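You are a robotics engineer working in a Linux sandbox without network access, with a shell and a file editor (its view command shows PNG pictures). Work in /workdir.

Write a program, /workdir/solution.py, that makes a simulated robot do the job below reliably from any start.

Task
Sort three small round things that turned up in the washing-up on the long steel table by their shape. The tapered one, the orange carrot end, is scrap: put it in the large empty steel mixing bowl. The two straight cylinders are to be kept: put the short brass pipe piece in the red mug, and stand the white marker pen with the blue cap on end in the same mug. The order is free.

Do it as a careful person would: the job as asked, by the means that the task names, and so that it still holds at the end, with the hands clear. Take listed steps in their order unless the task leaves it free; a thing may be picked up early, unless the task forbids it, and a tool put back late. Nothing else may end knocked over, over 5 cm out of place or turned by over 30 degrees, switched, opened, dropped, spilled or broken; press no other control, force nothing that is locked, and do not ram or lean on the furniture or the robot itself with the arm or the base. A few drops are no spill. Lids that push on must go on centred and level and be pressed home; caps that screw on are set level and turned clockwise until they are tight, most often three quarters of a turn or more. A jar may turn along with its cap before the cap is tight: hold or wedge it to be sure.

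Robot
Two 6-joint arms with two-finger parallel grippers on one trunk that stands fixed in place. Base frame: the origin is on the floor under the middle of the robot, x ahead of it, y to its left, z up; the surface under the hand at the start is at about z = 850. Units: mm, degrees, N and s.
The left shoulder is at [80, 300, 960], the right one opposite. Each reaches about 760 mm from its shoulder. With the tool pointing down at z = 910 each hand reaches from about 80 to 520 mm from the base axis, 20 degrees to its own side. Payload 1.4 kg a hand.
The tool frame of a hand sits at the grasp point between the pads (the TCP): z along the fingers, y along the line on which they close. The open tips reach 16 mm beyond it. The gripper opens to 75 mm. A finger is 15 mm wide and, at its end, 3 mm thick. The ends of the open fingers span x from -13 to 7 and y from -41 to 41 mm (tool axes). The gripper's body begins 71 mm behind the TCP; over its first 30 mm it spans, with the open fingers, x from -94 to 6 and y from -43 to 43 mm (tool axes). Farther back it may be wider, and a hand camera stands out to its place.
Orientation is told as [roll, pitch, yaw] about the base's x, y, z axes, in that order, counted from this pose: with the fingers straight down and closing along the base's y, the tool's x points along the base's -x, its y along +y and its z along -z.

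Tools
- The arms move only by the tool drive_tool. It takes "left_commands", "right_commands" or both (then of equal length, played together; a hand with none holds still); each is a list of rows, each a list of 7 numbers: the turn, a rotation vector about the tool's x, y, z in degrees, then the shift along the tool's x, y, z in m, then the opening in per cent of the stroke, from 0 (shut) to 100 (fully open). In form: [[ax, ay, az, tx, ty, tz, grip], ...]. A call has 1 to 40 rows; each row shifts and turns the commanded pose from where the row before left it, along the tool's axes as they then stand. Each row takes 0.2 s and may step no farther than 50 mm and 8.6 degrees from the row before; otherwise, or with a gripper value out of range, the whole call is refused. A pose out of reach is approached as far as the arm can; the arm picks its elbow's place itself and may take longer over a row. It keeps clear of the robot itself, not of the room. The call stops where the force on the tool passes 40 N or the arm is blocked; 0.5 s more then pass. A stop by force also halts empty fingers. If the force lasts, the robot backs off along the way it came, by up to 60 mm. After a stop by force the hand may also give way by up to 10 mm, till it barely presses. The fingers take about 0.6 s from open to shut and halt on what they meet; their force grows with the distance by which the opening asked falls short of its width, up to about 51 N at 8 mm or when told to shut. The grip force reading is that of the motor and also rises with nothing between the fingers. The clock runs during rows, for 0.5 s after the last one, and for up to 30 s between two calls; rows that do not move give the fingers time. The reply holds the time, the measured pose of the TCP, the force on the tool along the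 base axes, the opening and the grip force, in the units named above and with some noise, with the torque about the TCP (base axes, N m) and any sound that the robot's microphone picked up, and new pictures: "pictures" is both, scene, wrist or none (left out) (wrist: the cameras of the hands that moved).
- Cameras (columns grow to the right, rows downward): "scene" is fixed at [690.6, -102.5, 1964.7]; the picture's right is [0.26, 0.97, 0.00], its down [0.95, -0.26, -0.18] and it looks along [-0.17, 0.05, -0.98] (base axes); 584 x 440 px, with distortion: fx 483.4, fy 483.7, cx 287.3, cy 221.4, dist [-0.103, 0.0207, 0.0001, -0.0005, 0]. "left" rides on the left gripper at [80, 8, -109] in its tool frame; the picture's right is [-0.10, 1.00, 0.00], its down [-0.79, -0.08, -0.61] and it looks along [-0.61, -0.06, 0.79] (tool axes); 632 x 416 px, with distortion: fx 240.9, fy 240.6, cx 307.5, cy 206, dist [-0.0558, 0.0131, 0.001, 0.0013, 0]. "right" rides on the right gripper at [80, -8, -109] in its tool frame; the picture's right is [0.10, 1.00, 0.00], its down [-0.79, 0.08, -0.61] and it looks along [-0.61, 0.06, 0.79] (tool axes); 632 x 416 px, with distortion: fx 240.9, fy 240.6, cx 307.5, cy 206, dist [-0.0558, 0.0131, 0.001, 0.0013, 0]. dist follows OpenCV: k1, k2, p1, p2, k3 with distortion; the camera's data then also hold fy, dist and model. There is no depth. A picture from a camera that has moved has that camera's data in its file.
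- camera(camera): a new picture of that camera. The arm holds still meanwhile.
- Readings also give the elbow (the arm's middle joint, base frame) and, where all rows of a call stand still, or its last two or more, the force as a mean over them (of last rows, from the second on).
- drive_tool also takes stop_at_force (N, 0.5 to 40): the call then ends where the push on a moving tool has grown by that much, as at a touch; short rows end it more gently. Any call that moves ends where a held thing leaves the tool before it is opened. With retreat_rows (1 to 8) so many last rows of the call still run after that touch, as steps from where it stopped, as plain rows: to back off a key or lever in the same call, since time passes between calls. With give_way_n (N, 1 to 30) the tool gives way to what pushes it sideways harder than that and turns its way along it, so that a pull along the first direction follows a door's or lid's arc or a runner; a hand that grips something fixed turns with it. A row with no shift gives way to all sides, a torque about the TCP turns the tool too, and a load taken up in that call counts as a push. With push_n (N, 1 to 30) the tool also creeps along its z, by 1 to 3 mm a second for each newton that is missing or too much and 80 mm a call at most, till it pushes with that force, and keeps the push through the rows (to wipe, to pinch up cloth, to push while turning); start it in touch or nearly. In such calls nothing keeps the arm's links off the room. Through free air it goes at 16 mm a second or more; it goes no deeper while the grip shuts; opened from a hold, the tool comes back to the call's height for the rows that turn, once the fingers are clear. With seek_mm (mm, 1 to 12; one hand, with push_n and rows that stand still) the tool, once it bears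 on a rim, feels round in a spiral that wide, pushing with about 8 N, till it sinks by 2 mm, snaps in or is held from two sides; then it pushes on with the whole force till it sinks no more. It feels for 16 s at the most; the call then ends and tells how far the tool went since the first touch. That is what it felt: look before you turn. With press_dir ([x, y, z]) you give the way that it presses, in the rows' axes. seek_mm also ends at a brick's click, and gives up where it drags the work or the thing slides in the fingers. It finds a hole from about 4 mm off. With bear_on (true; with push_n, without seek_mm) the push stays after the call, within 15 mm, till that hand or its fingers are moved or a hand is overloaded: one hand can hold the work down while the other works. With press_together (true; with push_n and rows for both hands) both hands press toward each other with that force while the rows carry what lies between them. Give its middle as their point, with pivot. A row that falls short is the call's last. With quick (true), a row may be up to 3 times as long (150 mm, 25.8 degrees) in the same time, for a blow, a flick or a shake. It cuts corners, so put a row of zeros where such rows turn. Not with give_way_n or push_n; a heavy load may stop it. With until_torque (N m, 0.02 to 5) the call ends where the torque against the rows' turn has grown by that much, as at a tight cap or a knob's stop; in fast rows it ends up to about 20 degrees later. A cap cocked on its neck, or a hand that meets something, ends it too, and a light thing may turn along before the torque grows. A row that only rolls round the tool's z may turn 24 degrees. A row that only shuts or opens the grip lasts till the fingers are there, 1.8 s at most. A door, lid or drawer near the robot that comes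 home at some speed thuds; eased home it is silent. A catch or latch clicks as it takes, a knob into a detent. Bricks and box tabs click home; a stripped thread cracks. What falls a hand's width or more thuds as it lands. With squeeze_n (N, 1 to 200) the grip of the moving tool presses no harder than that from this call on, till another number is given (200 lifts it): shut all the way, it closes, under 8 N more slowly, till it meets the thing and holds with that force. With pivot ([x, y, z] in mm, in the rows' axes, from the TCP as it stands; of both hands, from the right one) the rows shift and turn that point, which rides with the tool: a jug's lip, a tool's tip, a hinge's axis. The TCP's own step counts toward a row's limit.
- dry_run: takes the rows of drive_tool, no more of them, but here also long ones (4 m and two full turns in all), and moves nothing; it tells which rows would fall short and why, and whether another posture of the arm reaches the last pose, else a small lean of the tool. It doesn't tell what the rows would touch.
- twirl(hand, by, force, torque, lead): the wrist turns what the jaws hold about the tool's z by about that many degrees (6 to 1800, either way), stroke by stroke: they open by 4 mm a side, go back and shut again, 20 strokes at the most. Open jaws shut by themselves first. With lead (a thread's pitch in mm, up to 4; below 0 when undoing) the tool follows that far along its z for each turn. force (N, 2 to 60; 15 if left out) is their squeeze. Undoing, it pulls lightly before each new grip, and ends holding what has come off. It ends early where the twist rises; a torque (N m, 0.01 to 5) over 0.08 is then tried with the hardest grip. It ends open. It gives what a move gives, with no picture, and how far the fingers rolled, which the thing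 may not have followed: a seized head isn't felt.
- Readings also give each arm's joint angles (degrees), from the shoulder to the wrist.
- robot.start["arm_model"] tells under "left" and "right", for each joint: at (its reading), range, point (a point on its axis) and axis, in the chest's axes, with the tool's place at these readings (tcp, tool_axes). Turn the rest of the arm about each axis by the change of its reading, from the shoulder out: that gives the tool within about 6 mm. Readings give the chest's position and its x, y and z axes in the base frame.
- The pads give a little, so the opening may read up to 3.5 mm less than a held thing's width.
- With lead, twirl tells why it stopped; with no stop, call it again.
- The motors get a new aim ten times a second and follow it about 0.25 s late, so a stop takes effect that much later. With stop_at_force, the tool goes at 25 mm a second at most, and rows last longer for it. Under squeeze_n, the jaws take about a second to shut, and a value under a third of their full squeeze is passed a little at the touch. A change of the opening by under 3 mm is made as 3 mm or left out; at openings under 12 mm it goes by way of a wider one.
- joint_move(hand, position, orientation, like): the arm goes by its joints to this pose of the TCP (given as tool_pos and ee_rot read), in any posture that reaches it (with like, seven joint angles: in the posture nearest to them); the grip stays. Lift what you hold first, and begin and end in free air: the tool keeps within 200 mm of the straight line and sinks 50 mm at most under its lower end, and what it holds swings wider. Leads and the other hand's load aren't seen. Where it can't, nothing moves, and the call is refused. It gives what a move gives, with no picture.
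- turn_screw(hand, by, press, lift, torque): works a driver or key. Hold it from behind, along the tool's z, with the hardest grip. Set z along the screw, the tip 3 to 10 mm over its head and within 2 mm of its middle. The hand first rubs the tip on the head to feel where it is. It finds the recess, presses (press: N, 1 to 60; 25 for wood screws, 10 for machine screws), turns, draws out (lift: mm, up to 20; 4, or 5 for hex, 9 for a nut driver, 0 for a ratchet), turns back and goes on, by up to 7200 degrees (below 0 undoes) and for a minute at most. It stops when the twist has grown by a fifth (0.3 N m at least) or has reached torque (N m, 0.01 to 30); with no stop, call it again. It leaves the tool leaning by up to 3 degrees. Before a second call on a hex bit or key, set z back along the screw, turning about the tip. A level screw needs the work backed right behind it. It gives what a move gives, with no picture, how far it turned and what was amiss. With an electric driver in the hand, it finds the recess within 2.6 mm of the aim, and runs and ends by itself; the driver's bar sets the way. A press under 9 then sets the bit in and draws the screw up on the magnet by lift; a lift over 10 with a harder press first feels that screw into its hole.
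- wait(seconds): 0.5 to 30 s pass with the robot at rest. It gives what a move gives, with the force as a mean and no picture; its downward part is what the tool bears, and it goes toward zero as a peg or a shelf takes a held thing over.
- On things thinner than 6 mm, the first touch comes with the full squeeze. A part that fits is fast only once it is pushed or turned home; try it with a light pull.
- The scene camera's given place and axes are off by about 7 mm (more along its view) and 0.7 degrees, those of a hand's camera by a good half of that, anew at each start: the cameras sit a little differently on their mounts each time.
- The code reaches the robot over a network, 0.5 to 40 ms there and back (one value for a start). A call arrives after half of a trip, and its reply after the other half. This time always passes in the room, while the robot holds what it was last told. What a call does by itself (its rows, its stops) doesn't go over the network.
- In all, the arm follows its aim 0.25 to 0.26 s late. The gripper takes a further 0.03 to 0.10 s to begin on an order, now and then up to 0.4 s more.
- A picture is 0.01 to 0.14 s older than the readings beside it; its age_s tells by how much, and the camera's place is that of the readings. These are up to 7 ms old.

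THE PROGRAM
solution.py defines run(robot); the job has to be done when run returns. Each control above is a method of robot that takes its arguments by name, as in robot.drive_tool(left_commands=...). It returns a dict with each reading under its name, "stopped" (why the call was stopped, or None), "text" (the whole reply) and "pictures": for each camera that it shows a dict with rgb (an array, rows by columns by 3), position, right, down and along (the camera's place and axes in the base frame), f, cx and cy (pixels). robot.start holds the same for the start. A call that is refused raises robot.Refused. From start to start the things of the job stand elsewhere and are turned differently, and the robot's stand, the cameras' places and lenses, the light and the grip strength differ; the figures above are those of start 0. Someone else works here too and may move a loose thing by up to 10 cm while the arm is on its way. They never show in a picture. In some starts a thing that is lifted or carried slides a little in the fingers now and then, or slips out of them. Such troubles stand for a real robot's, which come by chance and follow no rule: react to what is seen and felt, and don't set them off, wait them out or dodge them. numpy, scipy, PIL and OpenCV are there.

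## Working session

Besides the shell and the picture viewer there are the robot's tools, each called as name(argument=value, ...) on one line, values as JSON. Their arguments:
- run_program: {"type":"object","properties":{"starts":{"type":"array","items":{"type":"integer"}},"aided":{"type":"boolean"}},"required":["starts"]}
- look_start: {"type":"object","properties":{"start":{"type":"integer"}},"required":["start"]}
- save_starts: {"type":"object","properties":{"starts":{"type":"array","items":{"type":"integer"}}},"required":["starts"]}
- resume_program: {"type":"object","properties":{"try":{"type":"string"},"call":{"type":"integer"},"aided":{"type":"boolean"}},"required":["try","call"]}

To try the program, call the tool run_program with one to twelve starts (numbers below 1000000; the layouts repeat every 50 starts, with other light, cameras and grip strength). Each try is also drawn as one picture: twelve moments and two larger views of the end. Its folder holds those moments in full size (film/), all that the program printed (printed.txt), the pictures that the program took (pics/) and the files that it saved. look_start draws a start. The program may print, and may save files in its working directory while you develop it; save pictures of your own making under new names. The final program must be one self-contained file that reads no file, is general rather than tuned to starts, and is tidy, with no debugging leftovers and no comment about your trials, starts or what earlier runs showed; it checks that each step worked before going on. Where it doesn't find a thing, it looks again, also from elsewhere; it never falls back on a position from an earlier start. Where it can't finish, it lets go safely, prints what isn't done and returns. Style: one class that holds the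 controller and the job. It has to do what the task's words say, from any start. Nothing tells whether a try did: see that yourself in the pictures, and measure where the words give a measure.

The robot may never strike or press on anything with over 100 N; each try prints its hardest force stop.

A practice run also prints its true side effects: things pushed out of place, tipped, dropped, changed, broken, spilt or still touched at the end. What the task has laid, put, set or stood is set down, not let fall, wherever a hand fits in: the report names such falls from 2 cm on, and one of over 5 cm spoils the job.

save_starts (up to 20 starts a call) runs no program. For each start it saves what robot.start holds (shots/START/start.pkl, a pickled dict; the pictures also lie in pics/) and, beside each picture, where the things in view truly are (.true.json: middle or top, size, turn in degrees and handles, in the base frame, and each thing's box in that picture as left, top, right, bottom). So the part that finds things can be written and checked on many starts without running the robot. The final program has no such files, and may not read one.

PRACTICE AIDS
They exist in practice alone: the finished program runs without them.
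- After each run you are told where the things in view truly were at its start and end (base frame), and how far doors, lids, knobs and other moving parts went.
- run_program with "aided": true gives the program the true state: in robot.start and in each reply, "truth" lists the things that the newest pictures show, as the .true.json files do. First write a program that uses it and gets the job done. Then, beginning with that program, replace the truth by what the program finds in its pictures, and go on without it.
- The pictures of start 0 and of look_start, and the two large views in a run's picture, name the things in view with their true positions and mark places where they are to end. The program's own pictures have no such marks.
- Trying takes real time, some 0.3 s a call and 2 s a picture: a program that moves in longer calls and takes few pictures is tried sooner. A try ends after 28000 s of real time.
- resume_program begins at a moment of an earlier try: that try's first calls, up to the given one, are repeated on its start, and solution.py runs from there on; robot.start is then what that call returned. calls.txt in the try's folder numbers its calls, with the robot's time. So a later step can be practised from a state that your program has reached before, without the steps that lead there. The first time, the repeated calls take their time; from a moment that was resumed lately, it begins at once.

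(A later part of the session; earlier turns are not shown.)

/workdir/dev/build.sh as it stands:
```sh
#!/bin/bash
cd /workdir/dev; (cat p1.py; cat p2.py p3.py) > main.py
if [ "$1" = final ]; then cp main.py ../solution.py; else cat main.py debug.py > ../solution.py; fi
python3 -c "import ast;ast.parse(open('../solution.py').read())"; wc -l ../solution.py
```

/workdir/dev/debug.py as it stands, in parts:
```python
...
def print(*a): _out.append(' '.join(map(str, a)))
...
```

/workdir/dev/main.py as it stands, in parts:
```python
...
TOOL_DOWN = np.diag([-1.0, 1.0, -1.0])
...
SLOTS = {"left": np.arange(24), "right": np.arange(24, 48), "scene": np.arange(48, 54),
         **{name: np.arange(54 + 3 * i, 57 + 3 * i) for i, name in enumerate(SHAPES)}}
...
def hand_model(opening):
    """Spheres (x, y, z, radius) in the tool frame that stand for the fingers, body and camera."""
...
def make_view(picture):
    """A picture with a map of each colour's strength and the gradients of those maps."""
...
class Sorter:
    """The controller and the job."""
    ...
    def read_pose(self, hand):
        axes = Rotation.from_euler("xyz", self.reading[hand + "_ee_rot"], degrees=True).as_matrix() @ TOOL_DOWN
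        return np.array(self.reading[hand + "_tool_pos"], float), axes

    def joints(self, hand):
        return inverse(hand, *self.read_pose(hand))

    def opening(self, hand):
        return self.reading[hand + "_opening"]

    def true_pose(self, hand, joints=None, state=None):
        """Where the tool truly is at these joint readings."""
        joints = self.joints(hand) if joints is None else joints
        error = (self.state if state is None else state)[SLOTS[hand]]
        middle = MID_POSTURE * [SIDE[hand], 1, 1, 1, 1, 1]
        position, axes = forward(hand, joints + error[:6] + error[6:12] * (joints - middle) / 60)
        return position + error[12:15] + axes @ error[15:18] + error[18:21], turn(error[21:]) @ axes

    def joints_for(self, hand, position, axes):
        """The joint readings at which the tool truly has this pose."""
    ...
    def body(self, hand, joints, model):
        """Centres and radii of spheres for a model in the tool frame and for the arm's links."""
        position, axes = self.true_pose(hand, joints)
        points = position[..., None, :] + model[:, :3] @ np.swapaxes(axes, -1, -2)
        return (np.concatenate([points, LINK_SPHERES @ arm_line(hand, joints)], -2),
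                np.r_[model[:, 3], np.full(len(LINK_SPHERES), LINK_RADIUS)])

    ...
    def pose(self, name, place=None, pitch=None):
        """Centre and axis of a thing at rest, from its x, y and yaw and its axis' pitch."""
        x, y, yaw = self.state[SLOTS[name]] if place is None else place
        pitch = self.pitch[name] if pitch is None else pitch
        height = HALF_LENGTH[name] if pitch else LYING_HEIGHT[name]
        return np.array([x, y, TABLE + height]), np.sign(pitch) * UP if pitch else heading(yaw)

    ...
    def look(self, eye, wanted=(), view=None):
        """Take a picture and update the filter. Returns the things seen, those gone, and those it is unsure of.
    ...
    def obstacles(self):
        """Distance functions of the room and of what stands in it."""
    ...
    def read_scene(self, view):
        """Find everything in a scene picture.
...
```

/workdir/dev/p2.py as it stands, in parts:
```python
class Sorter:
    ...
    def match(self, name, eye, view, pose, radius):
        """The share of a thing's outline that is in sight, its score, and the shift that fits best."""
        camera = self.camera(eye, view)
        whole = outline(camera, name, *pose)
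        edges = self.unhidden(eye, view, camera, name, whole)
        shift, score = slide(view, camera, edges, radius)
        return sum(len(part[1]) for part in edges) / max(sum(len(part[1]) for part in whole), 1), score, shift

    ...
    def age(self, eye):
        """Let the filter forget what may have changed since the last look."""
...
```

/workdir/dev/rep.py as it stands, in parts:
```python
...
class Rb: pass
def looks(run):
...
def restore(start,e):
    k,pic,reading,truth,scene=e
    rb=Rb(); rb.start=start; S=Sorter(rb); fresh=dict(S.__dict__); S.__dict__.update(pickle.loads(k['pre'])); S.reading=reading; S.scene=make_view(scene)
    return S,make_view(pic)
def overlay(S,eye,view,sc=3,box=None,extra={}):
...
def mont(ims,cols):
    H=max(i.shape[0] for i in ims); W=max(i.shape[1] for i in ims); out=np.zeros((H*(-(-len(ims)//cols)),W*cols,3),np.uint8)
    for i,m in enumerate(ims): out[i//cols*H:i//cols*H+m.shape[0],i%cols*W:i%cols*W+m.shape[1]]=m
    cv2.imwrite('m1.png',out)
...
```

View /workdir/dev/m1.png

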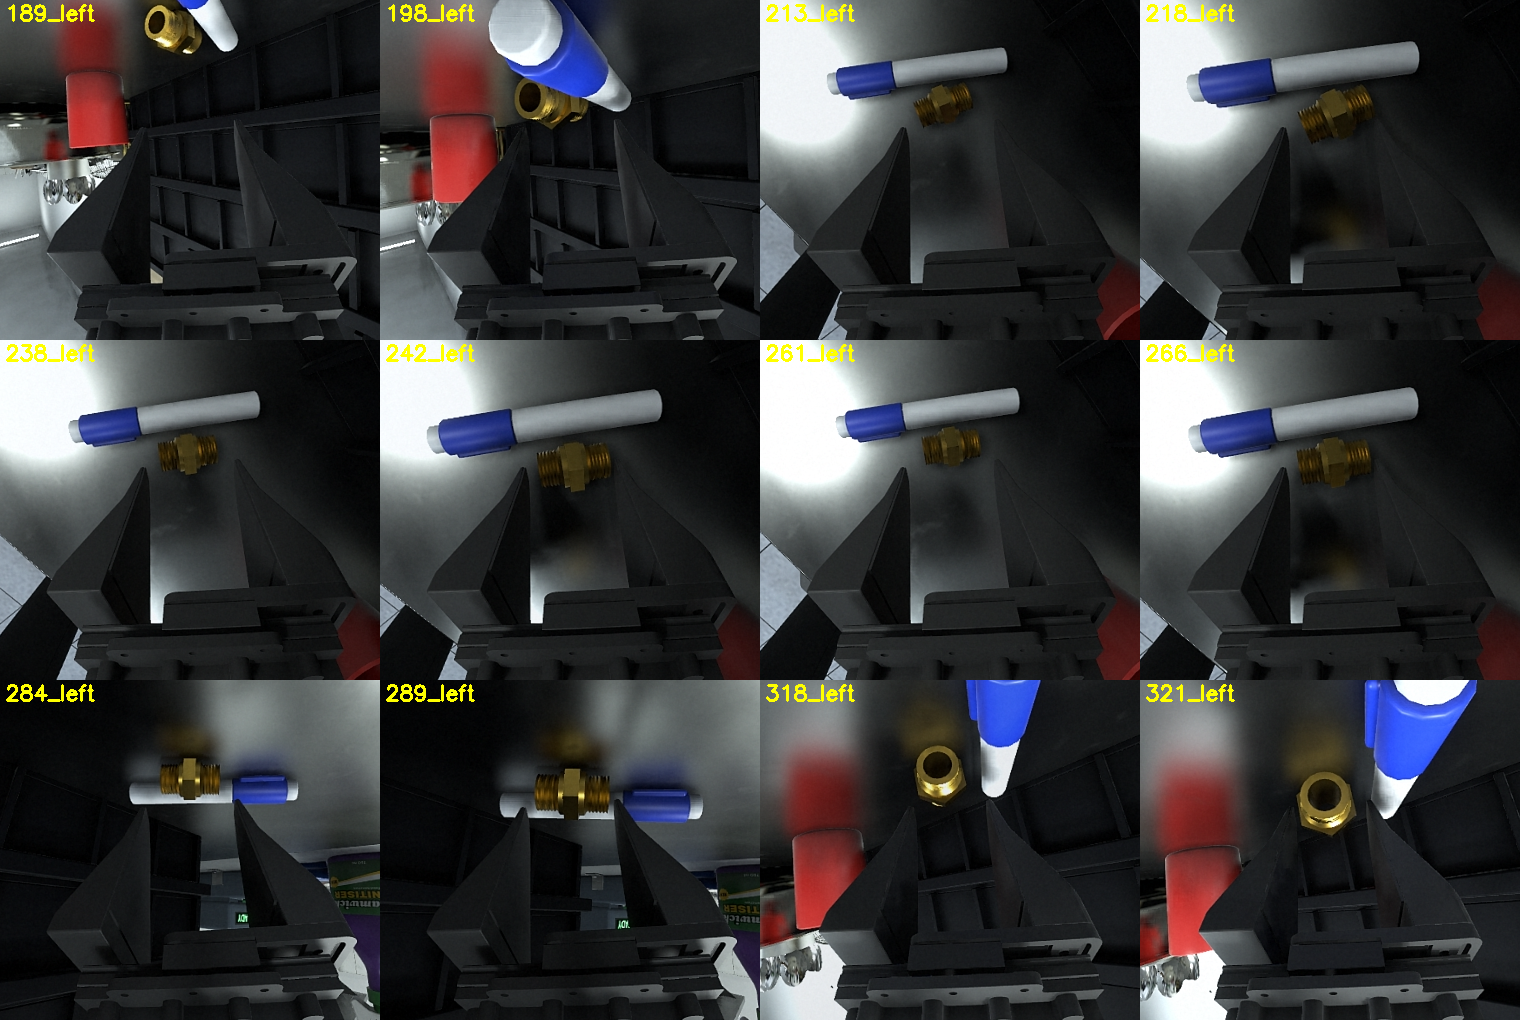

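```bash
cd /workdir/dev; cmp final_v11.py ../solution.py && ./build.sh
```

```text
1794 ../solution.py
```

resume_program(try="040_start349", call=203, aided=true)

```text
start 349: the program ran to its end; ended at 809 s after 151 calls; force stops 0; side effects: none; picture: runs/041_start349/film.png
truly, at the start (base frame, mm): carrot end middle [478.0, -5.0, 867.0], turned 28.0 degrees; large mixing bowl middle [558.0, -325.0, 908.0], turned -90.0 degrees; brass nipple middle [529.0, 41.0, 870.0], turned -100.0 degrees; mug middle [617.0, -30.0, 896.0], turned -69.0 degrees; marker pen middle [611.0, 202.0, 859.0], turned 150.0 degrees; brass stand middle [762.0, -245.0, 970.0], turned -82.0 degrees; stemmed glass middle [715.0, -505.0, 918.0], turned -90.0 degrees; sanitiser spray middle [550.0, 570.0, 985.0], turned 0.0 degrees; sanitiser spray trigger middle [513.0, 570.0, 1075.0], turned to -0.0 degrees (shut 0.0, open 20.0); table spoon middle [820.0, -355.0, 1000.0], turned -110.0 degrees; table fork middle [820.0, -366.0, 986.0], turned -96.0 degrees; teaspoon middle [815.0, -391.0, 971.0], turned -86.0 degrees; table fork middle [811.0, -402.0, 1004.0], turned -68.0 degrees; table spoon middle [827.0, -398.0, 959.0], turned -65.0 degrees; serving spoon middle [687.0, -599.0, 1004.0], turned 99.0 degrees; teaspoon middle [829.0, -411.0, 990.0], turned -63.0 degrees
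truly, at the end (base frame, mm): carrot end middle [553.0, -317.0, 871.0], turned -36.0 degrees; large mixing bowl middle [558.0, -325.0, 908.0], turned -90.0 degrees; brass nipple middle [620.0, -12.0, 871.0], turned 112.0 degrees; mug middle [619.0, -30.0, 896.0], turned -69.0 degrees; marker pen middle [603.0, 4.0, 923.0], turned 79.0 degrees; sanitiser spray trigger middle [513.0, 570.0, 1075.0], turned to -0.0 degrees (shut 0.0, open 20.0); sanitiser spray middle [550.0, 570.0, 985.0], turned 0.0 degrees; griddle turner middle [573.0, -695.0, 996.0], turned -75.0 degrees; serving spoon middle [634.0, -657.0, 1000.0], turned 119.0 degrees; serving spoon middle [650.0, -622.0, 993.0], turned 136.0 degrees; serving spoon middle [687.0, -599.0, 1004.0], turned 99.0 degrees; serving spoon middle [658.0, -684.0, 997.0], turned 92.0 degrees; long tongs middle [494.0, -677.0, 863.0], turned -77.0 degrees; serving spoon middle [699.0, -625.0, 983.0], turned 75.0 degrees; tongs arm middle [543.0, -690.0, 860.0], turned to -0.0 degrees (shut 0.0, open 14.0); serving spoon middle [685.0, -707.0, 1000.0], turned -66.0 degrees
truly, parts that move: sanitiser spray trigger turns from 0 (shut) to 20 (open) degrees: -0 at the start, -0 to -0 on the way, -0 at the end; tongs arm turns from 0 (shut) to 14 (open) degrees: -0 at the start, -0 to -0 on the way, -0 at the end
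['Setback: no way found to take what is left', 'Setback: no way found to take what is left', 'Setback: no way found to take what is left']
```

```bash
cd /workdir; cp dev/final_v11.py solution.py; sed 's/gone=\[\] unsure=\[\]//' runs/041_start349/out.txt | grep -v route | cut -c1-200 | head -70
```

```text
[0] t=439 look scene  mug[-6.8 17.1] (0.1s)
    mug masses {} true [ -1.9 190.1 -32. ]
[0] t=439 look scene  carrot[-9.  17.3] mug[-7.  17.2] pen[-7.7 22.2] pipe(LYING)[-7.7 18.9] (0.5s)
[1] t=439 look scene  carrot[-9.2 17.4] mug[-7.1 17.2] pen[-7.8 22.3] pipe(LYING)[-7.7 18.9] (0.2s)
    mug masses {} true [ -1.9 190.1 -32. ]
[1] t=439 look scene  carrot[-9.3 17.5] mug[-7.2 17.2] pen[-7.8 22.5] pipe(LYING)[-7.8 19.1] (0.5s)
[2] opening right 35 -> 35.0 f=0.2
[4] opening right 75 -> 75.0 f=0.2
mount right [ 4.   4.2 -2.6]
[8] t=455 look right  carrot[-2.6  9.7] mug[-2.6  8.5] pen[-4.1 13.2] pipe(LYING)[-4.2 10.5] (0.8s)
[12] opening left 35 -> 36.2 f=0.0
[14] opening left 75 -> 75.0 f=0.1
mount left [ 1.  -1.4  5.4]
[18] t=480 look left  mug[1.7 5.2] pen[0.8 7.2] pipe(LYING)[0.7 5.7] (0.9s)
[22] t=491 look scene  carrot[0.2 6.5] mug[1.6 5.3] pen[0.8 7.3] pipe(LYING)[0.7 5.7] (0.2s)
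    mug masses {} true [ -1.9 190.1 -32. ]
[22] t=491 look scene  carrot[0.2 6.5] mug[1.6 5.4] pen[0.8 7.3] pipe(LYING)[0.8 5.8] (0.6s)
Setback: no way found to take what is left
[23] t=491 look scene  carrot[0.1 6.5] mug[1.6 5.4] (0.1s)
    mug masses {} true [ -1.9 190.1 -32. ]
[23] t=491 look scene  carrot[0.1 6.5] mug[1.6 5.4] pen[1.2 8.8] pipe(LYING)[1.3 5.7] (0.4s)
Setback: no way found to take what is left
[24] t=491 look scene  carrot[0.1 6.5] mug[1.5 5.4] (0.1s)
    mug masses {} true [ -1.9 190.1 -32. ]
[24] t=491 look scene  carrot[0.3 5.6] mug[1.5 5.4] pen[1.2 8.8] pipe(LYING)[1.2 5.7] (0.5s)
Setback: no way found to take what is left
[25] t=491 look scene  carrot[0.2 5.7] mug[1.5 5.4] (0.1s)
    mug masses {} true [ -1.9 190.1 -32. ]
[25] t=491 look scene  carrot[0.1 5.7] mug[1.5 5.4] pen[1.2 8.8] pipe(LYING)[1.3 5.9] (0.5s)
[25] PLAN (20.9s)
[26] opening left 53 -> 53.0 f=0.2
[26] APPROACH left pipe->[484.9 -75.   45.    0. ] sc=0.4 p=[606.5 179.2 871.2] az=-131 tilt=-24 way=[-16.1  -9.8  62.2] q=[-23.  58.  51.  59.  21. 111.] op=53.2 yaw=1.0 stroke=None
[30] t=565 look left  pen[-1.5  6.9] pipe(LYING)[-2.  4.] (0.6s)
[33] t=568 look left  pen[0.2 6.2] pipe(LYING)[-0.9  4.1] (0.6s)
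[36] t=572 look left  pen[-0.4  7.1] pipe(LYING)[-1.3  4.7] (0.6s)
    settle tol=1.5 n=1 bias=[-0.4 -0.3  0.8] miss=[ 0.7  0.2 -0.5] rot=[ 0.  -0.2  0.4]
  -> True
[38] opening left 0 -> 39.8 f=43.2
[43] t=580 look left  pen[-0.8  7. ] | held c=[1. 0. 9.] ax=[   0. -100.    0.] op=39.5 err=[-2.3  1.2  2.4] true=[595. 170. 922.] (2.5s)
[43] APPROACH left None-> sc=24.4 p=[481.9 -71.7 872.5] az=-48 tilt=36 way=[ 0.  0. 70.] q=[-41.  51.  59.  38.  -3.   7.] op=None yaw=0.0 stroke=None
[47] t=596 look left  mug[0.2 5.2] | held c=[1. 0. 9.] ax=[   0. -100.    0.] op=39.5 err=[-0.1  4.6  2.4] true=[491. -78. 931.] (2.4s)
[51] t=602 look left  mug[0.3 5.4] | held c=[1. 0. 9.] ax=[   0. -100.    0.] op=39.5 err=[ 2.8  4.4 -0.9] true=[481. -80. 893.] (2.3s)
  -> True
[55] opening left 56 -> 55.5 f=0.0
[63] t=628 look scene  carrot[-0.8  5.8] mug[0.6 5.4] pen[1.1 6.5] pipe(LYING)[1.2 3.1] (0.2s)
    mug masses {} true [-128.9  -65.9  -32. ]
[63] t=628 look scene  carrot[-0.9  5.8] mug[0.8 5.4] pen[1.  6.5] pipe(LYING)[1.2 3.1] (0.5s)
[63] PLAN (3.6s)
[64] opening right 52 -> 52.0 f=0.1
[64] APPROACH right pipe->mug sc=-4.0 p=[491.5 -69.5 872.4] az=41 tilt=18 way=[-1.5 -1.3 65. ] q=[ 27.  47.  62.  56.   4. -17.] op=51.6 yaw=0.0 stroke=None
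[68] t=650 look right  pipe(LYING)[1.1 2.6] (0.6s)
[71] t=654 look right  pipe(LYING)[1.8 2.7] (0.6s)
[74] t=657 look right  pipe(LYING)[2.1 2. ] (0.7s)
    settle tol=1.5 n=1 bias=[-0.3 -0.4 -0.3] miss=[ 0.7 -0.7  0.6] rot=[ 0.  -0.1 -0.2]
  -> True
[76] opening right 0 -> 22.0 f=45.0
[80] t=664 look right  | held c=[18.8  0.5  2.7] ax=[ 95.1   0.2 -30.8] op=22.0 err=[-4.4  6.1  1. ] true=[505. -89. 911.] (0.3s)
[80] APPROACH right mug-> sc=-14.7 p=[623.7  -4.4 932.6] az=24 tilt=56 way=[-16.7  -7.4  67.6] q=[28. 49. 61. 17. -3. -1.] op=None yaw=0.0 stroke=None
[83] t=672 look right  mug[2.4 4.4] pen[2.7 6.4] | held c=[18.9  0.6  2.8] ax=[ 95.1   0.1 -30.9] op=22.0 err=[ 2.3  4.6 -1.5] true=[594. -17. 985.] (2.8s)
[87] t=679 look right  mug[2.5 4.2] pen[3.  6.1] | held c=[16.8  0.6  3.2] ax=[ 95.1   0.1 -30.9] op=22.0 err=[4.  5.2 0.2] true=[608. -16. 945.] (0.6s)
    settle tol=2.0 n=0 bias=[2.2 1.2 5.6] miss=[ 0.4 -0.7 -1.7] rot=[-0.   0.3 -0.1]
  -> True
[91] opening right 29 -> 29.0 f=0.0
[99] t=704 look scene  carrot[0.2 5.6] mug[1.  4.5] pen[2.9 6. ] (0.2s)
    mug masses {'pipe': array([ 0.2, -1.5])} true [  7.1   2.1 -25. ]
[99] t=704 look scene  carrot[0.1 5.6] mug[1.2 4.6] pen[2.7 5.9] (0.3s)
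[99] PLAN (0.3s)
[100] opening left 66 -> 66.5 f=0.2
[100] APPROACH left pen->mug sc=-1.9 p=[575.6 237.  867.8] az=-251 tilt=-24 way=[-5.8 17.  62.5] q=[   4.   55.   56.   68.  -21. -106.] op=66.2 yaw=0.0 stroke=None
[104] t=723 look left  pen[2.7 4.3] (0.5s)
```

```bash
cd /workdir/dev; cat > /tmp/h349.py <<'E'
import sys,json
sys.argv=['x']
exec(open('rep.py').read().split("if __name__")[0])
start,E=looks('041_start349')
P='../runs/040_start349/pics/'
def load(n):
    d=json.load(open(P+n+'.json')); d['rgb']=cv2.imread(P+n+'.png')[...,::-1].copy(); return d
S0,_=restore(start,E[30]); pic=E[30][1]
p0,a0=S0.read_pose('left'); C0=np.column_stack([pic['right'],pic['down'],pic['along']]); rel=a0.T@C0; off=a0.T@(np.array(pic['position'])-p0)
for pair in (('189','198'),('213','218'),('238','242'),('261','266'),('284','289')):
    S,_=restore(start,E[30]); S.reading=dict(S.reading); ps=[]
    for n in pair:
        d=load(n+'_left'); C=np.column_stack([d['right'],d['down'],d['along']]); a=Rotation.from_matrix(C@rel.T).as_matrix(); p=np.array(d['position'])-a@off
        S.reading['left_tool_pos']=p; S.reading['left_ee_rot']=Rotation.from_matrix(a@TOOL_DOWN).as_euler('xyz',degrees=True)
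        r=S.look('left',['pipe','pen'],make_view(d)); ps.append(S.true_pose('left'))
    way=(ps[0][0]-ps[1][0])/0.6; print(pair,'seen',r[0],'tcp',ps[1][0],'way',way,'pipe',S.pose('pipe')[0],'q',S.joints('left').round())
    for f in (0,.25,.4):
        q=S.joints_for('left',ps[1][0]-f*way,ps[1][1]); pts,rad=S.body('left',q,hand_model(53.))
        print('   ',f,(ps[1][0]-f*way).round(),q.round(),{k:(round((g(pts)-rad).min()),int((g(pts)-rad).argmin())) for k,g in S.obstacles().items() if k not in('carrot','bowl')})
E
PYTHONPATH=.:$PYTHONPATH python3 /tmp/h349.py
```

```text
('189', '198') seen {'mug', 'pen', 'pipe'} tcp [616.8 189.  890.3] way [-44.6  48.   93.7] pipe [612.6 177.5 863.5] q [ -5.  47.  72.  22. -33.  30.]
    0 [617. 189. 890.] [ -5.  47.  72.  22. -33.  30.] {'table': (19, 154), 'surroundings': (36, 43), 'mug': (129, 103), 'pen': (5, 50), 'pipe': (4, 111), 'handle': (206, 104)}
    0.25 [628. 177. 867.] [ -7.  51.  70.  20. -32.  29.] {'table': (-4, 154), 'surroundings': (25, 43), 'mug': (109, 104), 'pen': (-10, 21), 'pipe': (-2, 115), 'handle': (187, 104)}
    0.4 [635. 170. 853.] [ -7.  54.  68.  18. -31.  28.] {'table': (-18, 154), 'surroundings': (18, 43), 'mug': (99, 104), 'pen': (-8, 24), 'pipe': (2, 115), 'handle': (177, 104)}
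('213', '218') seen {'pen'} tcp [594.5 168.5 877.4] way [ -4.  -15.9  75.6] pipe [609.8 180.8 863.5] q [-27.  62.  44.  67.  29. 100.]
    0 [594. 169. 877.] [-27.  62.  44.  67.  29. 100.] {'table': (10, 82), 'surroundings': (69, 0), 'mug': (32, 126), 'pen': (18, 61), 'pipe': (1, 50), 'handle': (108, 126)}
    0.25 [595. 173. 858.] [-26.  62.  48.  63.  29. 100.] {'table': (-9, 82), 'surroundings': (68, 0), 'mug': (35, 126), 'pen': (18, 111), 'pipe': (-2, 52), 'handle': (111, 126)}
    0.4 [596. 175. 847.] [-26.  62.  50.  60.  29. 100.] {'table': (-21, 82), 'surroundings': (68, 0), 'mug': (37, 126), 'pen': (21, 1), 'pipe': (-4, 53), 'handle': (113, 126)}
('238', '242') seen {'pen', 'pipe'} tcp [600.  174.8 879.6] way [-4.5 -5.  59.7] pipe [607.1 179.5 863.5] q [-24.  63.  37.  73.  23. 101.]
    0 [600. 175. 880.] [-24.  63.  37.  73.  23. 101.] {'table': (11, 82), 'surroundings': (64, 0), 'mug': (37, 126), 'pen': (12, 61), 'pipe': (4, 51), 'handle': (115, 126)}
    0.25 [601. 176. 865.] [-24.  63.  41.  70.  23. 102.] {'table': (-4, 82), 'surroundings': (63, 0), 'mug': (38, 126), 'pen': (12, 111), 'pipe': (2, 53), 'handle': (115, 126)}
    0.4 [602. 177. 856.] [-24.  64.  42.  68.  23. 102.] {'table': (-13, 82), 'surroundings': (63, 0), 'mug': (38, 126), 'pen': (14, 64), 'pipe': (1, 54), 'handle': (116, 126)}
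('261', '266') seen {'pen', 'pipe'} tcp [597.9 172.9 876.3] way [-12.8 -11.   67.6] pipe [607.4 180.7 863.5] q [-26.  61.  45.  66.  29. 102.]
    0 [598. 173. 876.] [-26.  61.  45.  66.  29. 102.] {'table': (9, 82), 'surroundings': (66, 0), 'mug': (35, 126), 'pen': (12, 61), 'pipe': (3, 51), 'handle': (112, 126)}
    0.25 [601. 176. 859.] [-26.  62.  47.  63.  29. 102.] {'table': (-8, 82), 'surroundings': (63, 0), 'mug': (36, 126), 'pen': (12, 62), 'pipe': (3, 53), 'handle': (113, 126)}
    0.4 [603. 177. 849.] [-25.  63.  48.  61.  29. 102.] {'table': (-18, 82), 'surroundings': (61, 0), 'mug': (37, 126), 'pen': (15, 64), 'pipe': (2, 54), 'handle': (114, 126)}
('284', '289') seen {'pen', 'pipe'} tcp [604.3 178.7 884.6] way [-32.  -30.7  39.9] pipe [607.1 180.9 863.5] q [-18.  62.  33.  70.  33. -68.]
    0 [604. 179. 885.] [-18.  62.  33.  70.  33. -68.] {'table': (14, 0), 'surroundings': (39, 104), 'mug': (58, 154), 'pen': (8, 21), 'pipe': (5, 50), 'handle': (132, 154)}
    0.25 [612. 186. 875.] [-17.  64.  32.  69.  32. -66.] {'table': (4, 0), 'surroundings': (31, 104), 'mug': (58, 154), 'pen': (-5, 21), 'pipe': (2, 50), 'handle': (134, 154)}
    0.4 [617. 191. 869.] [-17.  65.  30.  68.  32. -66.] {'table': (-2, 0), 'surroundings': (26, 104), 'mug': (59, 154), 'pen': (-9, 56), 'pipe': (2, 51), 'handle': (136, 154)}
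```

```bash
cd /workdir/dev; cat > /tmp/r349.py <<'E'
import sys,json,os
sys.argv=['x']
exec(open('rep.py').read().split("if __name__")[0])
start,E=looks('041_start349')
P='../runs/040_start349/pics/'
def load(n):
    d=json.load(open(P+n+'.json')); d['rgb']=cv2.imread(P+n+'.png')[...,::-1].copy(); return d
REL={}
for h,i in (('left',30),('right',68)):
    S0,_=restore(start,E[i]); pic=E[i][1]
    p0,a0=S0.read_pose(h); C0=np.column_stack([pic['right'],pic['down'],pic['along']]); REL[h]=a0.T@C0,a0.T@(np.array(pic['position'])-p0)
Sg,_=restore(start,E[36])
rb=Rb(); rb.start=start; S=Sorter(rb); S.mount=S0.mount; S.reading=dict(E[22][2]); parked=dict(S.reading)
print('041 read z at via',E[33][2]['left_tool_pos'],'final',E[36][2]['left_tool_pos'])
def put(S,n):
    d=load(n); h=n[4:]; rel,off=REL[h]; C=np.column_stack([d['right'],d['down'],d['along']]); a=Rotation.from_matrix(C@rel.T).as_matrix()
    S.reading=dict(parked); S.reading[h+'_tool_pos']=np.array(d['position'])-a@off; S.reading[h+'_ee_rot']=Rotation.from_matrix(a@TOOL_DOWN).as_euler('xyz',degrees=True); S.reading[h+'_opening']=53.
    return make_view(d)
seq='025_scene 033_right:carrot,mug 046_left:pipe,mug 051_scene 059_right:carrot 062_right:carrot 066_right:carrot 076_scene 082_right:carrot 088_right:carrot 091_right:carrot 129_scene 135_right:pipe 143_right:pipe 148_right:pipe 160_scene 164_left:pipe 169_left:pipe 172_left:pipe 184_scene 189_left:pipe 194_left:pipe 198_left:pipe 207_scene 213_left:pipe 218_left:pipe 232_scene 238_left:pipe 242_left:pipe 255_scene 261_left:pipe 266_left:pipe 278_scene 284_left:pipe 289_left:pipe 303_scene 308_left:pipe 315_left:pipe 318_left:pipe 321_left:pipe'.split()
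ims=[]
for e in seq:
    n,_,w=e.partition(':')
    if 'scene' in n:
        S.reading=dict(parked); S.read_scene(make_view(load(n))); print(n,{k:(*S.state[SLOTS[k]].round().tolist(),S.pitch[k]) for k in ('pipe','pen') if k in S.pitch}); continue
    v=put(S,n); r=S.look(n[4:],w.split(','),v); put(Sg,n)
    print(n,[sorted(x) for x in r],'read',S.read_pose(n[4:])[0].round(),'est',S.true_pose(n[4:])[0].round(),'good',Sg.true_pose(n[4:])[0].round(),'pipe',S.state[SLOTS['pipe']].round(),S.pitch.get('pipe'))
    if n[:3] in ('172','189','198','213','218','242'): ims.append(overlay(S,'left',v,1.3,(130,40,360,300)))
mont(ims,3)
E
PYTHONPATH=.:$PYTHONPATH python3 /tmp/r349.py
```

```text
041 read z at via [590.9, 168.5, 891.6] final [601.4, 173.3, 873.3]
025_scene {'pipe': (521.0, 59.0, 0.0, 90), 'pen': (603.0, 223.0, 151.0, 0)}
033_right [['carrot', 'mug', 'pen', 'pipe'], [], []] read [ 443.  -52. 1028.] est [ 440.  -41. 1032.] good [ 443.  -45. 1032.] pipe [527.  49.   0.] 90
046_left [['carrot', 'mug', 'pen', 'pipe'], [], []] read [ 474.   75. 1030.] est [ 469.   73. 1041.] good [ 470.   76. 1041.] pipe [531.  47.   0.] 90
051_scene {'pipe': (531.0, 47.0, 0.0, 90), 'pen': (612.0, 210.0, 150.0, 0)}
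059_right [['carrot', 'mug', 'pen', 'pipe'], [], []] read [462. -14. 933.] est [462.   1. 935.] good [464.  -5. 936.] pipe [532.  46.   0.] 90
062_right [['carrot', 'mug', 'pen'], [], []] read [472. -17. 896.] est [472.  -2. 898.] good [474.  -8. 898.] pipe [531.  46.   0.] 90
066_right [['carrot', 'pen'], [], ['pipe']] read [479. -15. 871.] est [479.  -0. 873.] good [481.  -6. 873.] pipe [531.  46.   0.] 90
076_scene {'pipe': (531.0, 46.0, 0.0, 90), 'pen': (612.0, 209.0, 149.0, 0)}
082_right [['carrot', 'mug', 'pen', 'pipe'], [], []] read [468. -27. 932.] est [467. -16. 936.] good [468. -20. 936.] pipe [532.  46.   0.] 90
088_right [['carrot', 'mug', 'pen', 'pipe'], [], []] read [476. -20. 892.] est [475.  -9. 896.] good [476. -13. 896.] pipe [532.  46.   0.] 90
091_right [['carrot', 'mug', 'pipe'], [], []] read [480. -13. 869.] est [479.  -1. 874.] good [481.  -6. 873.] pipe [532.  46.   0.] 90
129_scene {'pipe': (532.0, 46.0, 0.0, 90), 'pen': (613.0, 209.0, 150.0, 0)}
135_right [['mug', 'pen', 'pipe'], [], []] read [496.  34. 939.] est [493.  49. 945.] good [497.  43. 943.] pipe [532.  46.   0.] 90
143_right [['mug', 'pen', 'pipe'], [], []] read [517.  34. 906.] est [514.  49. 911.] good [518.  43. 909.] pipe [532.  47.   0.] 90
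148_right [['mug', 'pen', 'pipe'], [], []] read [529.  33. 886.] est [526.  48. 891.] good [530.  41. 890.] pipe [532.  47.   0.] 90
160_scene {'pipe': (541.0, 31.0, 0.0, 90), 'pen': (613.0, 209.0, 149.0, 0)}
164_left [['mug', 'pen', 'pipe'], [], []] read [505.  46. 931.] est [497.  42. 945.] good [495.  49. 939.] pipe [542.  30.   0.] 90
169_left [['mug', 'pen', 'pipe'], [], []] read [528.  40. 900.] est [521.  37. 914.] good [519.  44. 906.] pipe [543.  30.   0.] 90
172_left [['mug', 'pen', 'pipe'], [], []] read [545.  34. 880.] est [538.  32. 894.] good [536.  38. 885.] pipe [543.  30.   0.] 90
184_scene {'pipe': (621.0, 181.0, 0.0, 90), 'pen': (614.0, 209.0, 149.0, 0)}
189_left [['mug', 'pen'], [], ['pipe']] read [595. 205. 933.] est [591. 214. 946.] good [590. 213. 941.] pipe [622. 181.   0.] 90
194_left [['mug', 'pen'], [], ['pipe']] read [613. 189. 900.] est [610. 198. 913.] good [607. 197. 906.] pipe [622. 181.   0.] 90
198_left [['mug', 'pen'], [], ['pipe']] read [619. 176. 877.] est [617. 185. 890.] good [614. 183. 882.] pipe [622. 181.   0.] 90
207_scene {'pipe': (622.0, 181.0, 0.0, 90), 'pen': (616.0, 209.0, 150.0, 0)}
213_left [['pen'], [], ['pipe']] read [587. 154. 923.] est [595. 154. 937.] good [590. 157. 921.] pipe [621. 181.   0.] 90
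218_left [['pen'], [], ['pipe']] read [592. 166. 879.] est [598. 163. 892.] good [594. 170. 876.] pipe [621. 182.   0.] 90
232_scene {'pipe': (621.0, 182.0, 0.0, 90), 'pen': (615.0, 210.0, 149.0, 0)}
238_left [['pen'], [], ['pipe']] read [588. 168. 917.] est [598. 168. 930.] good [593. 172. 915.] pipe [621. 182.   0.] 90
242_left [['pen'], ['pipe'], []] read [593. 172. 882.] est [603. 171. 895.] good [597. 176. 879.] pipe [621. 182.   0.] 90
255_scene {'pipe': (621.0, 182.0, 0.0, 90), 'pen': (614.0, 210.0, 149.0, 0)}
261_left [['pen'], [], ['pipe']] read [585. 162. 918.] est [592. 161. 931.] good [588. 165. 916.] pipe [621. 182.   0.] 90
266_left [['pen'], [], ['pipe']] read [595. 169. 880.] est [601. 168. 894.] good [597. 174. 878.] pipe [621. 182.   0.] 90
278_scene {'pipe': (607.0, 188.0, 0.0, 90), 'pen': (615.0, 211.0, 149.0, 0)}
284_left [['pen'], [], ['pipe']] read [577. 162. 912.] est [580. 149. 915.] good [583. 161. 910.] pipe [607. 188.   0.] 90
289_left [[], [], ['pen', 'pipe']] read [596. 179. 888.] est [599. 167. 892.] good [602. 178. 886.] pipe [607. 188.   0.] 90
303_scene {'pipe': (611.0, 181.0, 144.0, 0), 'pen': (619.0, 219.0, 146.0, 0)}
308_left [['pen', 'pipe'], [], []] read [587. 168. 927.] est [587. 158. 930.] good [592. 167. 926.] pipe [612. 178. 140.] 0
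315_left [['mug', 'pen', 'pipe'], [], []] read [589. 182. 915.] est [586. 189. 928.] good [586. 188. 922.] pipe [611. 182. 139.] 0
318_left [['mug', 'pen', 'pipe'], [], []] read [607. 175. 883.] est [607. 184. 894.] good [604. 181. 888.] pipe [610. 181. 139.] 0
321_left [['mug', 'pen', 'pipe'], [], []] read [616. 166. 862.] est [616. 175. 873.] good [613. 172. 866.] pipe [610. 181. 139.] 0
```

View /workdir/dev/m1.png

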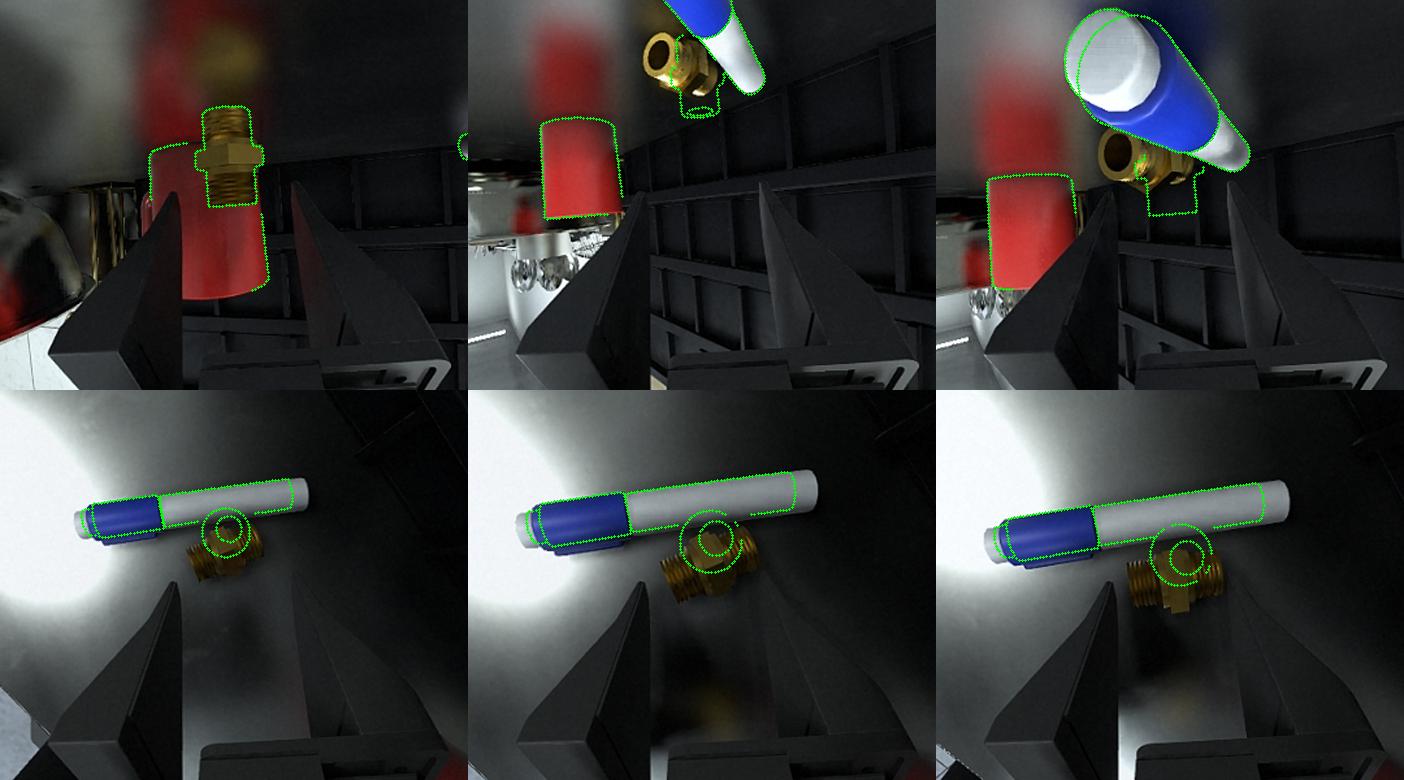

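```bash
cd /workdir/dev; sed -n 43,50p p2.py; sed -n 68,89p p2.py; sed -n 264,280p p2.py; sed -n '/^def slide/,/^def /p' p1.py
cat > /tmp/hs.py <<'E'
import sys,json,os,time
args=sys.argv[1:]; sys.argv=['x']
exec(open('rep.py').read().split("if __name__")[0])
DZ=np.arange(-20.,21.,5.)
out=[]
for run in args:
    start,E=looks(run)
    for i,e in E.items():
        k=e[0]
        if k['eye']=='scene': continue
        S,view=restore(start,e)
        if k['eye'] not in S.mount or not S.pitch: continue
        S.age(k['eye']); slot=SLOTS[k['eye']][20]; z0=S.state[slot]; tab={}; t=time.time()
        for dz in DZ:
            S.state[slot]=z0+dz
            for n in S.pitch: tab.setdefault(n,[]).append(S.match(n,k['eye'],view,S.pose(n),25.0)[:2])
        S.state[slot]=z0; t=time.time()-t
        before=S.true_pose(k['eye'])[0][2]
        S,view=restore(start,e); r=S.look(k['eye'],k['wanted'],view)
        out.append(dict(run=run,i=i,eye=k['eye'],wanted=list(k['wanted']),tab={n:np.array(v) for n,v in tab.items()},moved=S.true_pose(k['eye'])[0][2]-before,seen=r,held=bool(S.held),t=t))
pickle.dump(out,open(f'/tmp/hs_{args[0]}.pkl','wb'))
E
rm -f /tmp/hs_*.pkl; ls -d ../runs/03[3489]_start* | xargs -n1 basename | PYTHONPATH=.:$PYTHONPATH timeout 560 xargs -P $(nproc) -n 1 python3 /tmp/hs.py; nproc; ls /tmp/hs_*.pkl | wc -l
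```

```text
    def true_pose(self, hand, joints=None, state=None):
        """Where the tool truly is at these joint readings."""
        joints = self.joints(hand) if joints is None else joints
        error = (self.state if state is None else state)[SLOTS[hand]]
        middle = MID_POSTURE * [SIDE[hand], 1, 1, 1, 1, 1]
        position, axes = forward(hand, joints + error[:6] + error[6:12] * (joints - middle) / 60)
        return position + error[12:15] + axes @ error[15:18] + error[18:21], turn(error[21:]) @ axes

    def bound_arm_error(self, hand):
        """Tell the filter that the readings are good to some millimetres at the fingertips."""
        joints = MID_POSTURE * [SIDE[hand], 1, 1, 1, 1, 1]
        self.state, self.covariance = adjust(
            lambda state: self.true_pose(hand, joints, state)[0] - forward(hand, joints)[0],
            np.full(3, 1 / 6.0 ** 2), self.state, self.state, self.covariance, SLOTS[hand])

    # ------------------------------------------------------------ seeing

    def picture(self, eye):
        return make_view(self.robot.camera(camera=eye)["pictures"][eye])

    def camera(self, eye, view, state=None):
        state = self.state if state is None else state
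        given = view["camera"]
        if eye == "scene":
            error = state[SLOTS[eye]]
            return dict(given, position=given["position"] + error[:3], axes=turn(error[3:]) @ given["axes"])
        position, axes = self.true_pose(eye, state=state)
        mount = self.mount[eye]
        return dict(mount, position=position + axes @ mount["position"], axes=axes @ mount["axes"])

    def match(self, name, eye, view, pose, radius):
        """The share of a thing's outline that is in sight, its score, and the shift that fits best."""
        camera = self.camera(eye, view)
        whole = outline(camera, name, *pose)
        edges = self.unhidden(eye, view, camera, name, whole)
        shift, score = slide(view, camera, edges, radius)
        return sum(len(part[1]) for part in edges) / max(sum(len(part[1]) for part in whole), 1), score, shift

    def filling(self, name, eye, view):
        """How well a thing's colour fills its outline. That tells even where its edges are lost in the dark."""
        camera, (centre, axis) = self.camera(eye, view), self.pose(name)
        edges = [part for part in outline(camera, name, centre, axis) if part[0] == SHAPES[name][0][0]]
        inner = [(colour, points + 0.35 * (points.mean(0) - points), outward) for colour, points, outward in edges]
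        fits = [likeness(sample(view["rgb"], project(camera, points[None])), colour)[0]
                for colour, points, _ in self.unhidden(eye, view, camera, name, inner)]
        return np.concatenate(fits).mean() if fits else 0.0

def slide(view, camera, edges, radius):
    """The shift in the picture, within radius, at which an outline fits best, and its score."""
    steps = np.linspace(-radius, radius, 2 * int(np.clip(radius / 1.4, 2, 22)) + 1)
    shifts, score, count = grid(steps, steps), 0.0, 0
    for colour, points, outward in edges:
        every = max(1, len(points) // 30)
        pixels = project(camera, points[::every]) + shifts[:, None]
        score = score + edge_score(view, colour, pixels, outward[::every]).mean(1) * len(points)
        count += len(points)
    if not count:
        return np.zeros(2), 0.0
    best = np.argmax(score * (1 - 0.08 * (shifts ** 2).sum(1) / radius ** 2))
    return shifts[best], score[best] / count


def find_edges(view, colour, pixels, outward, reach):
2
26
```

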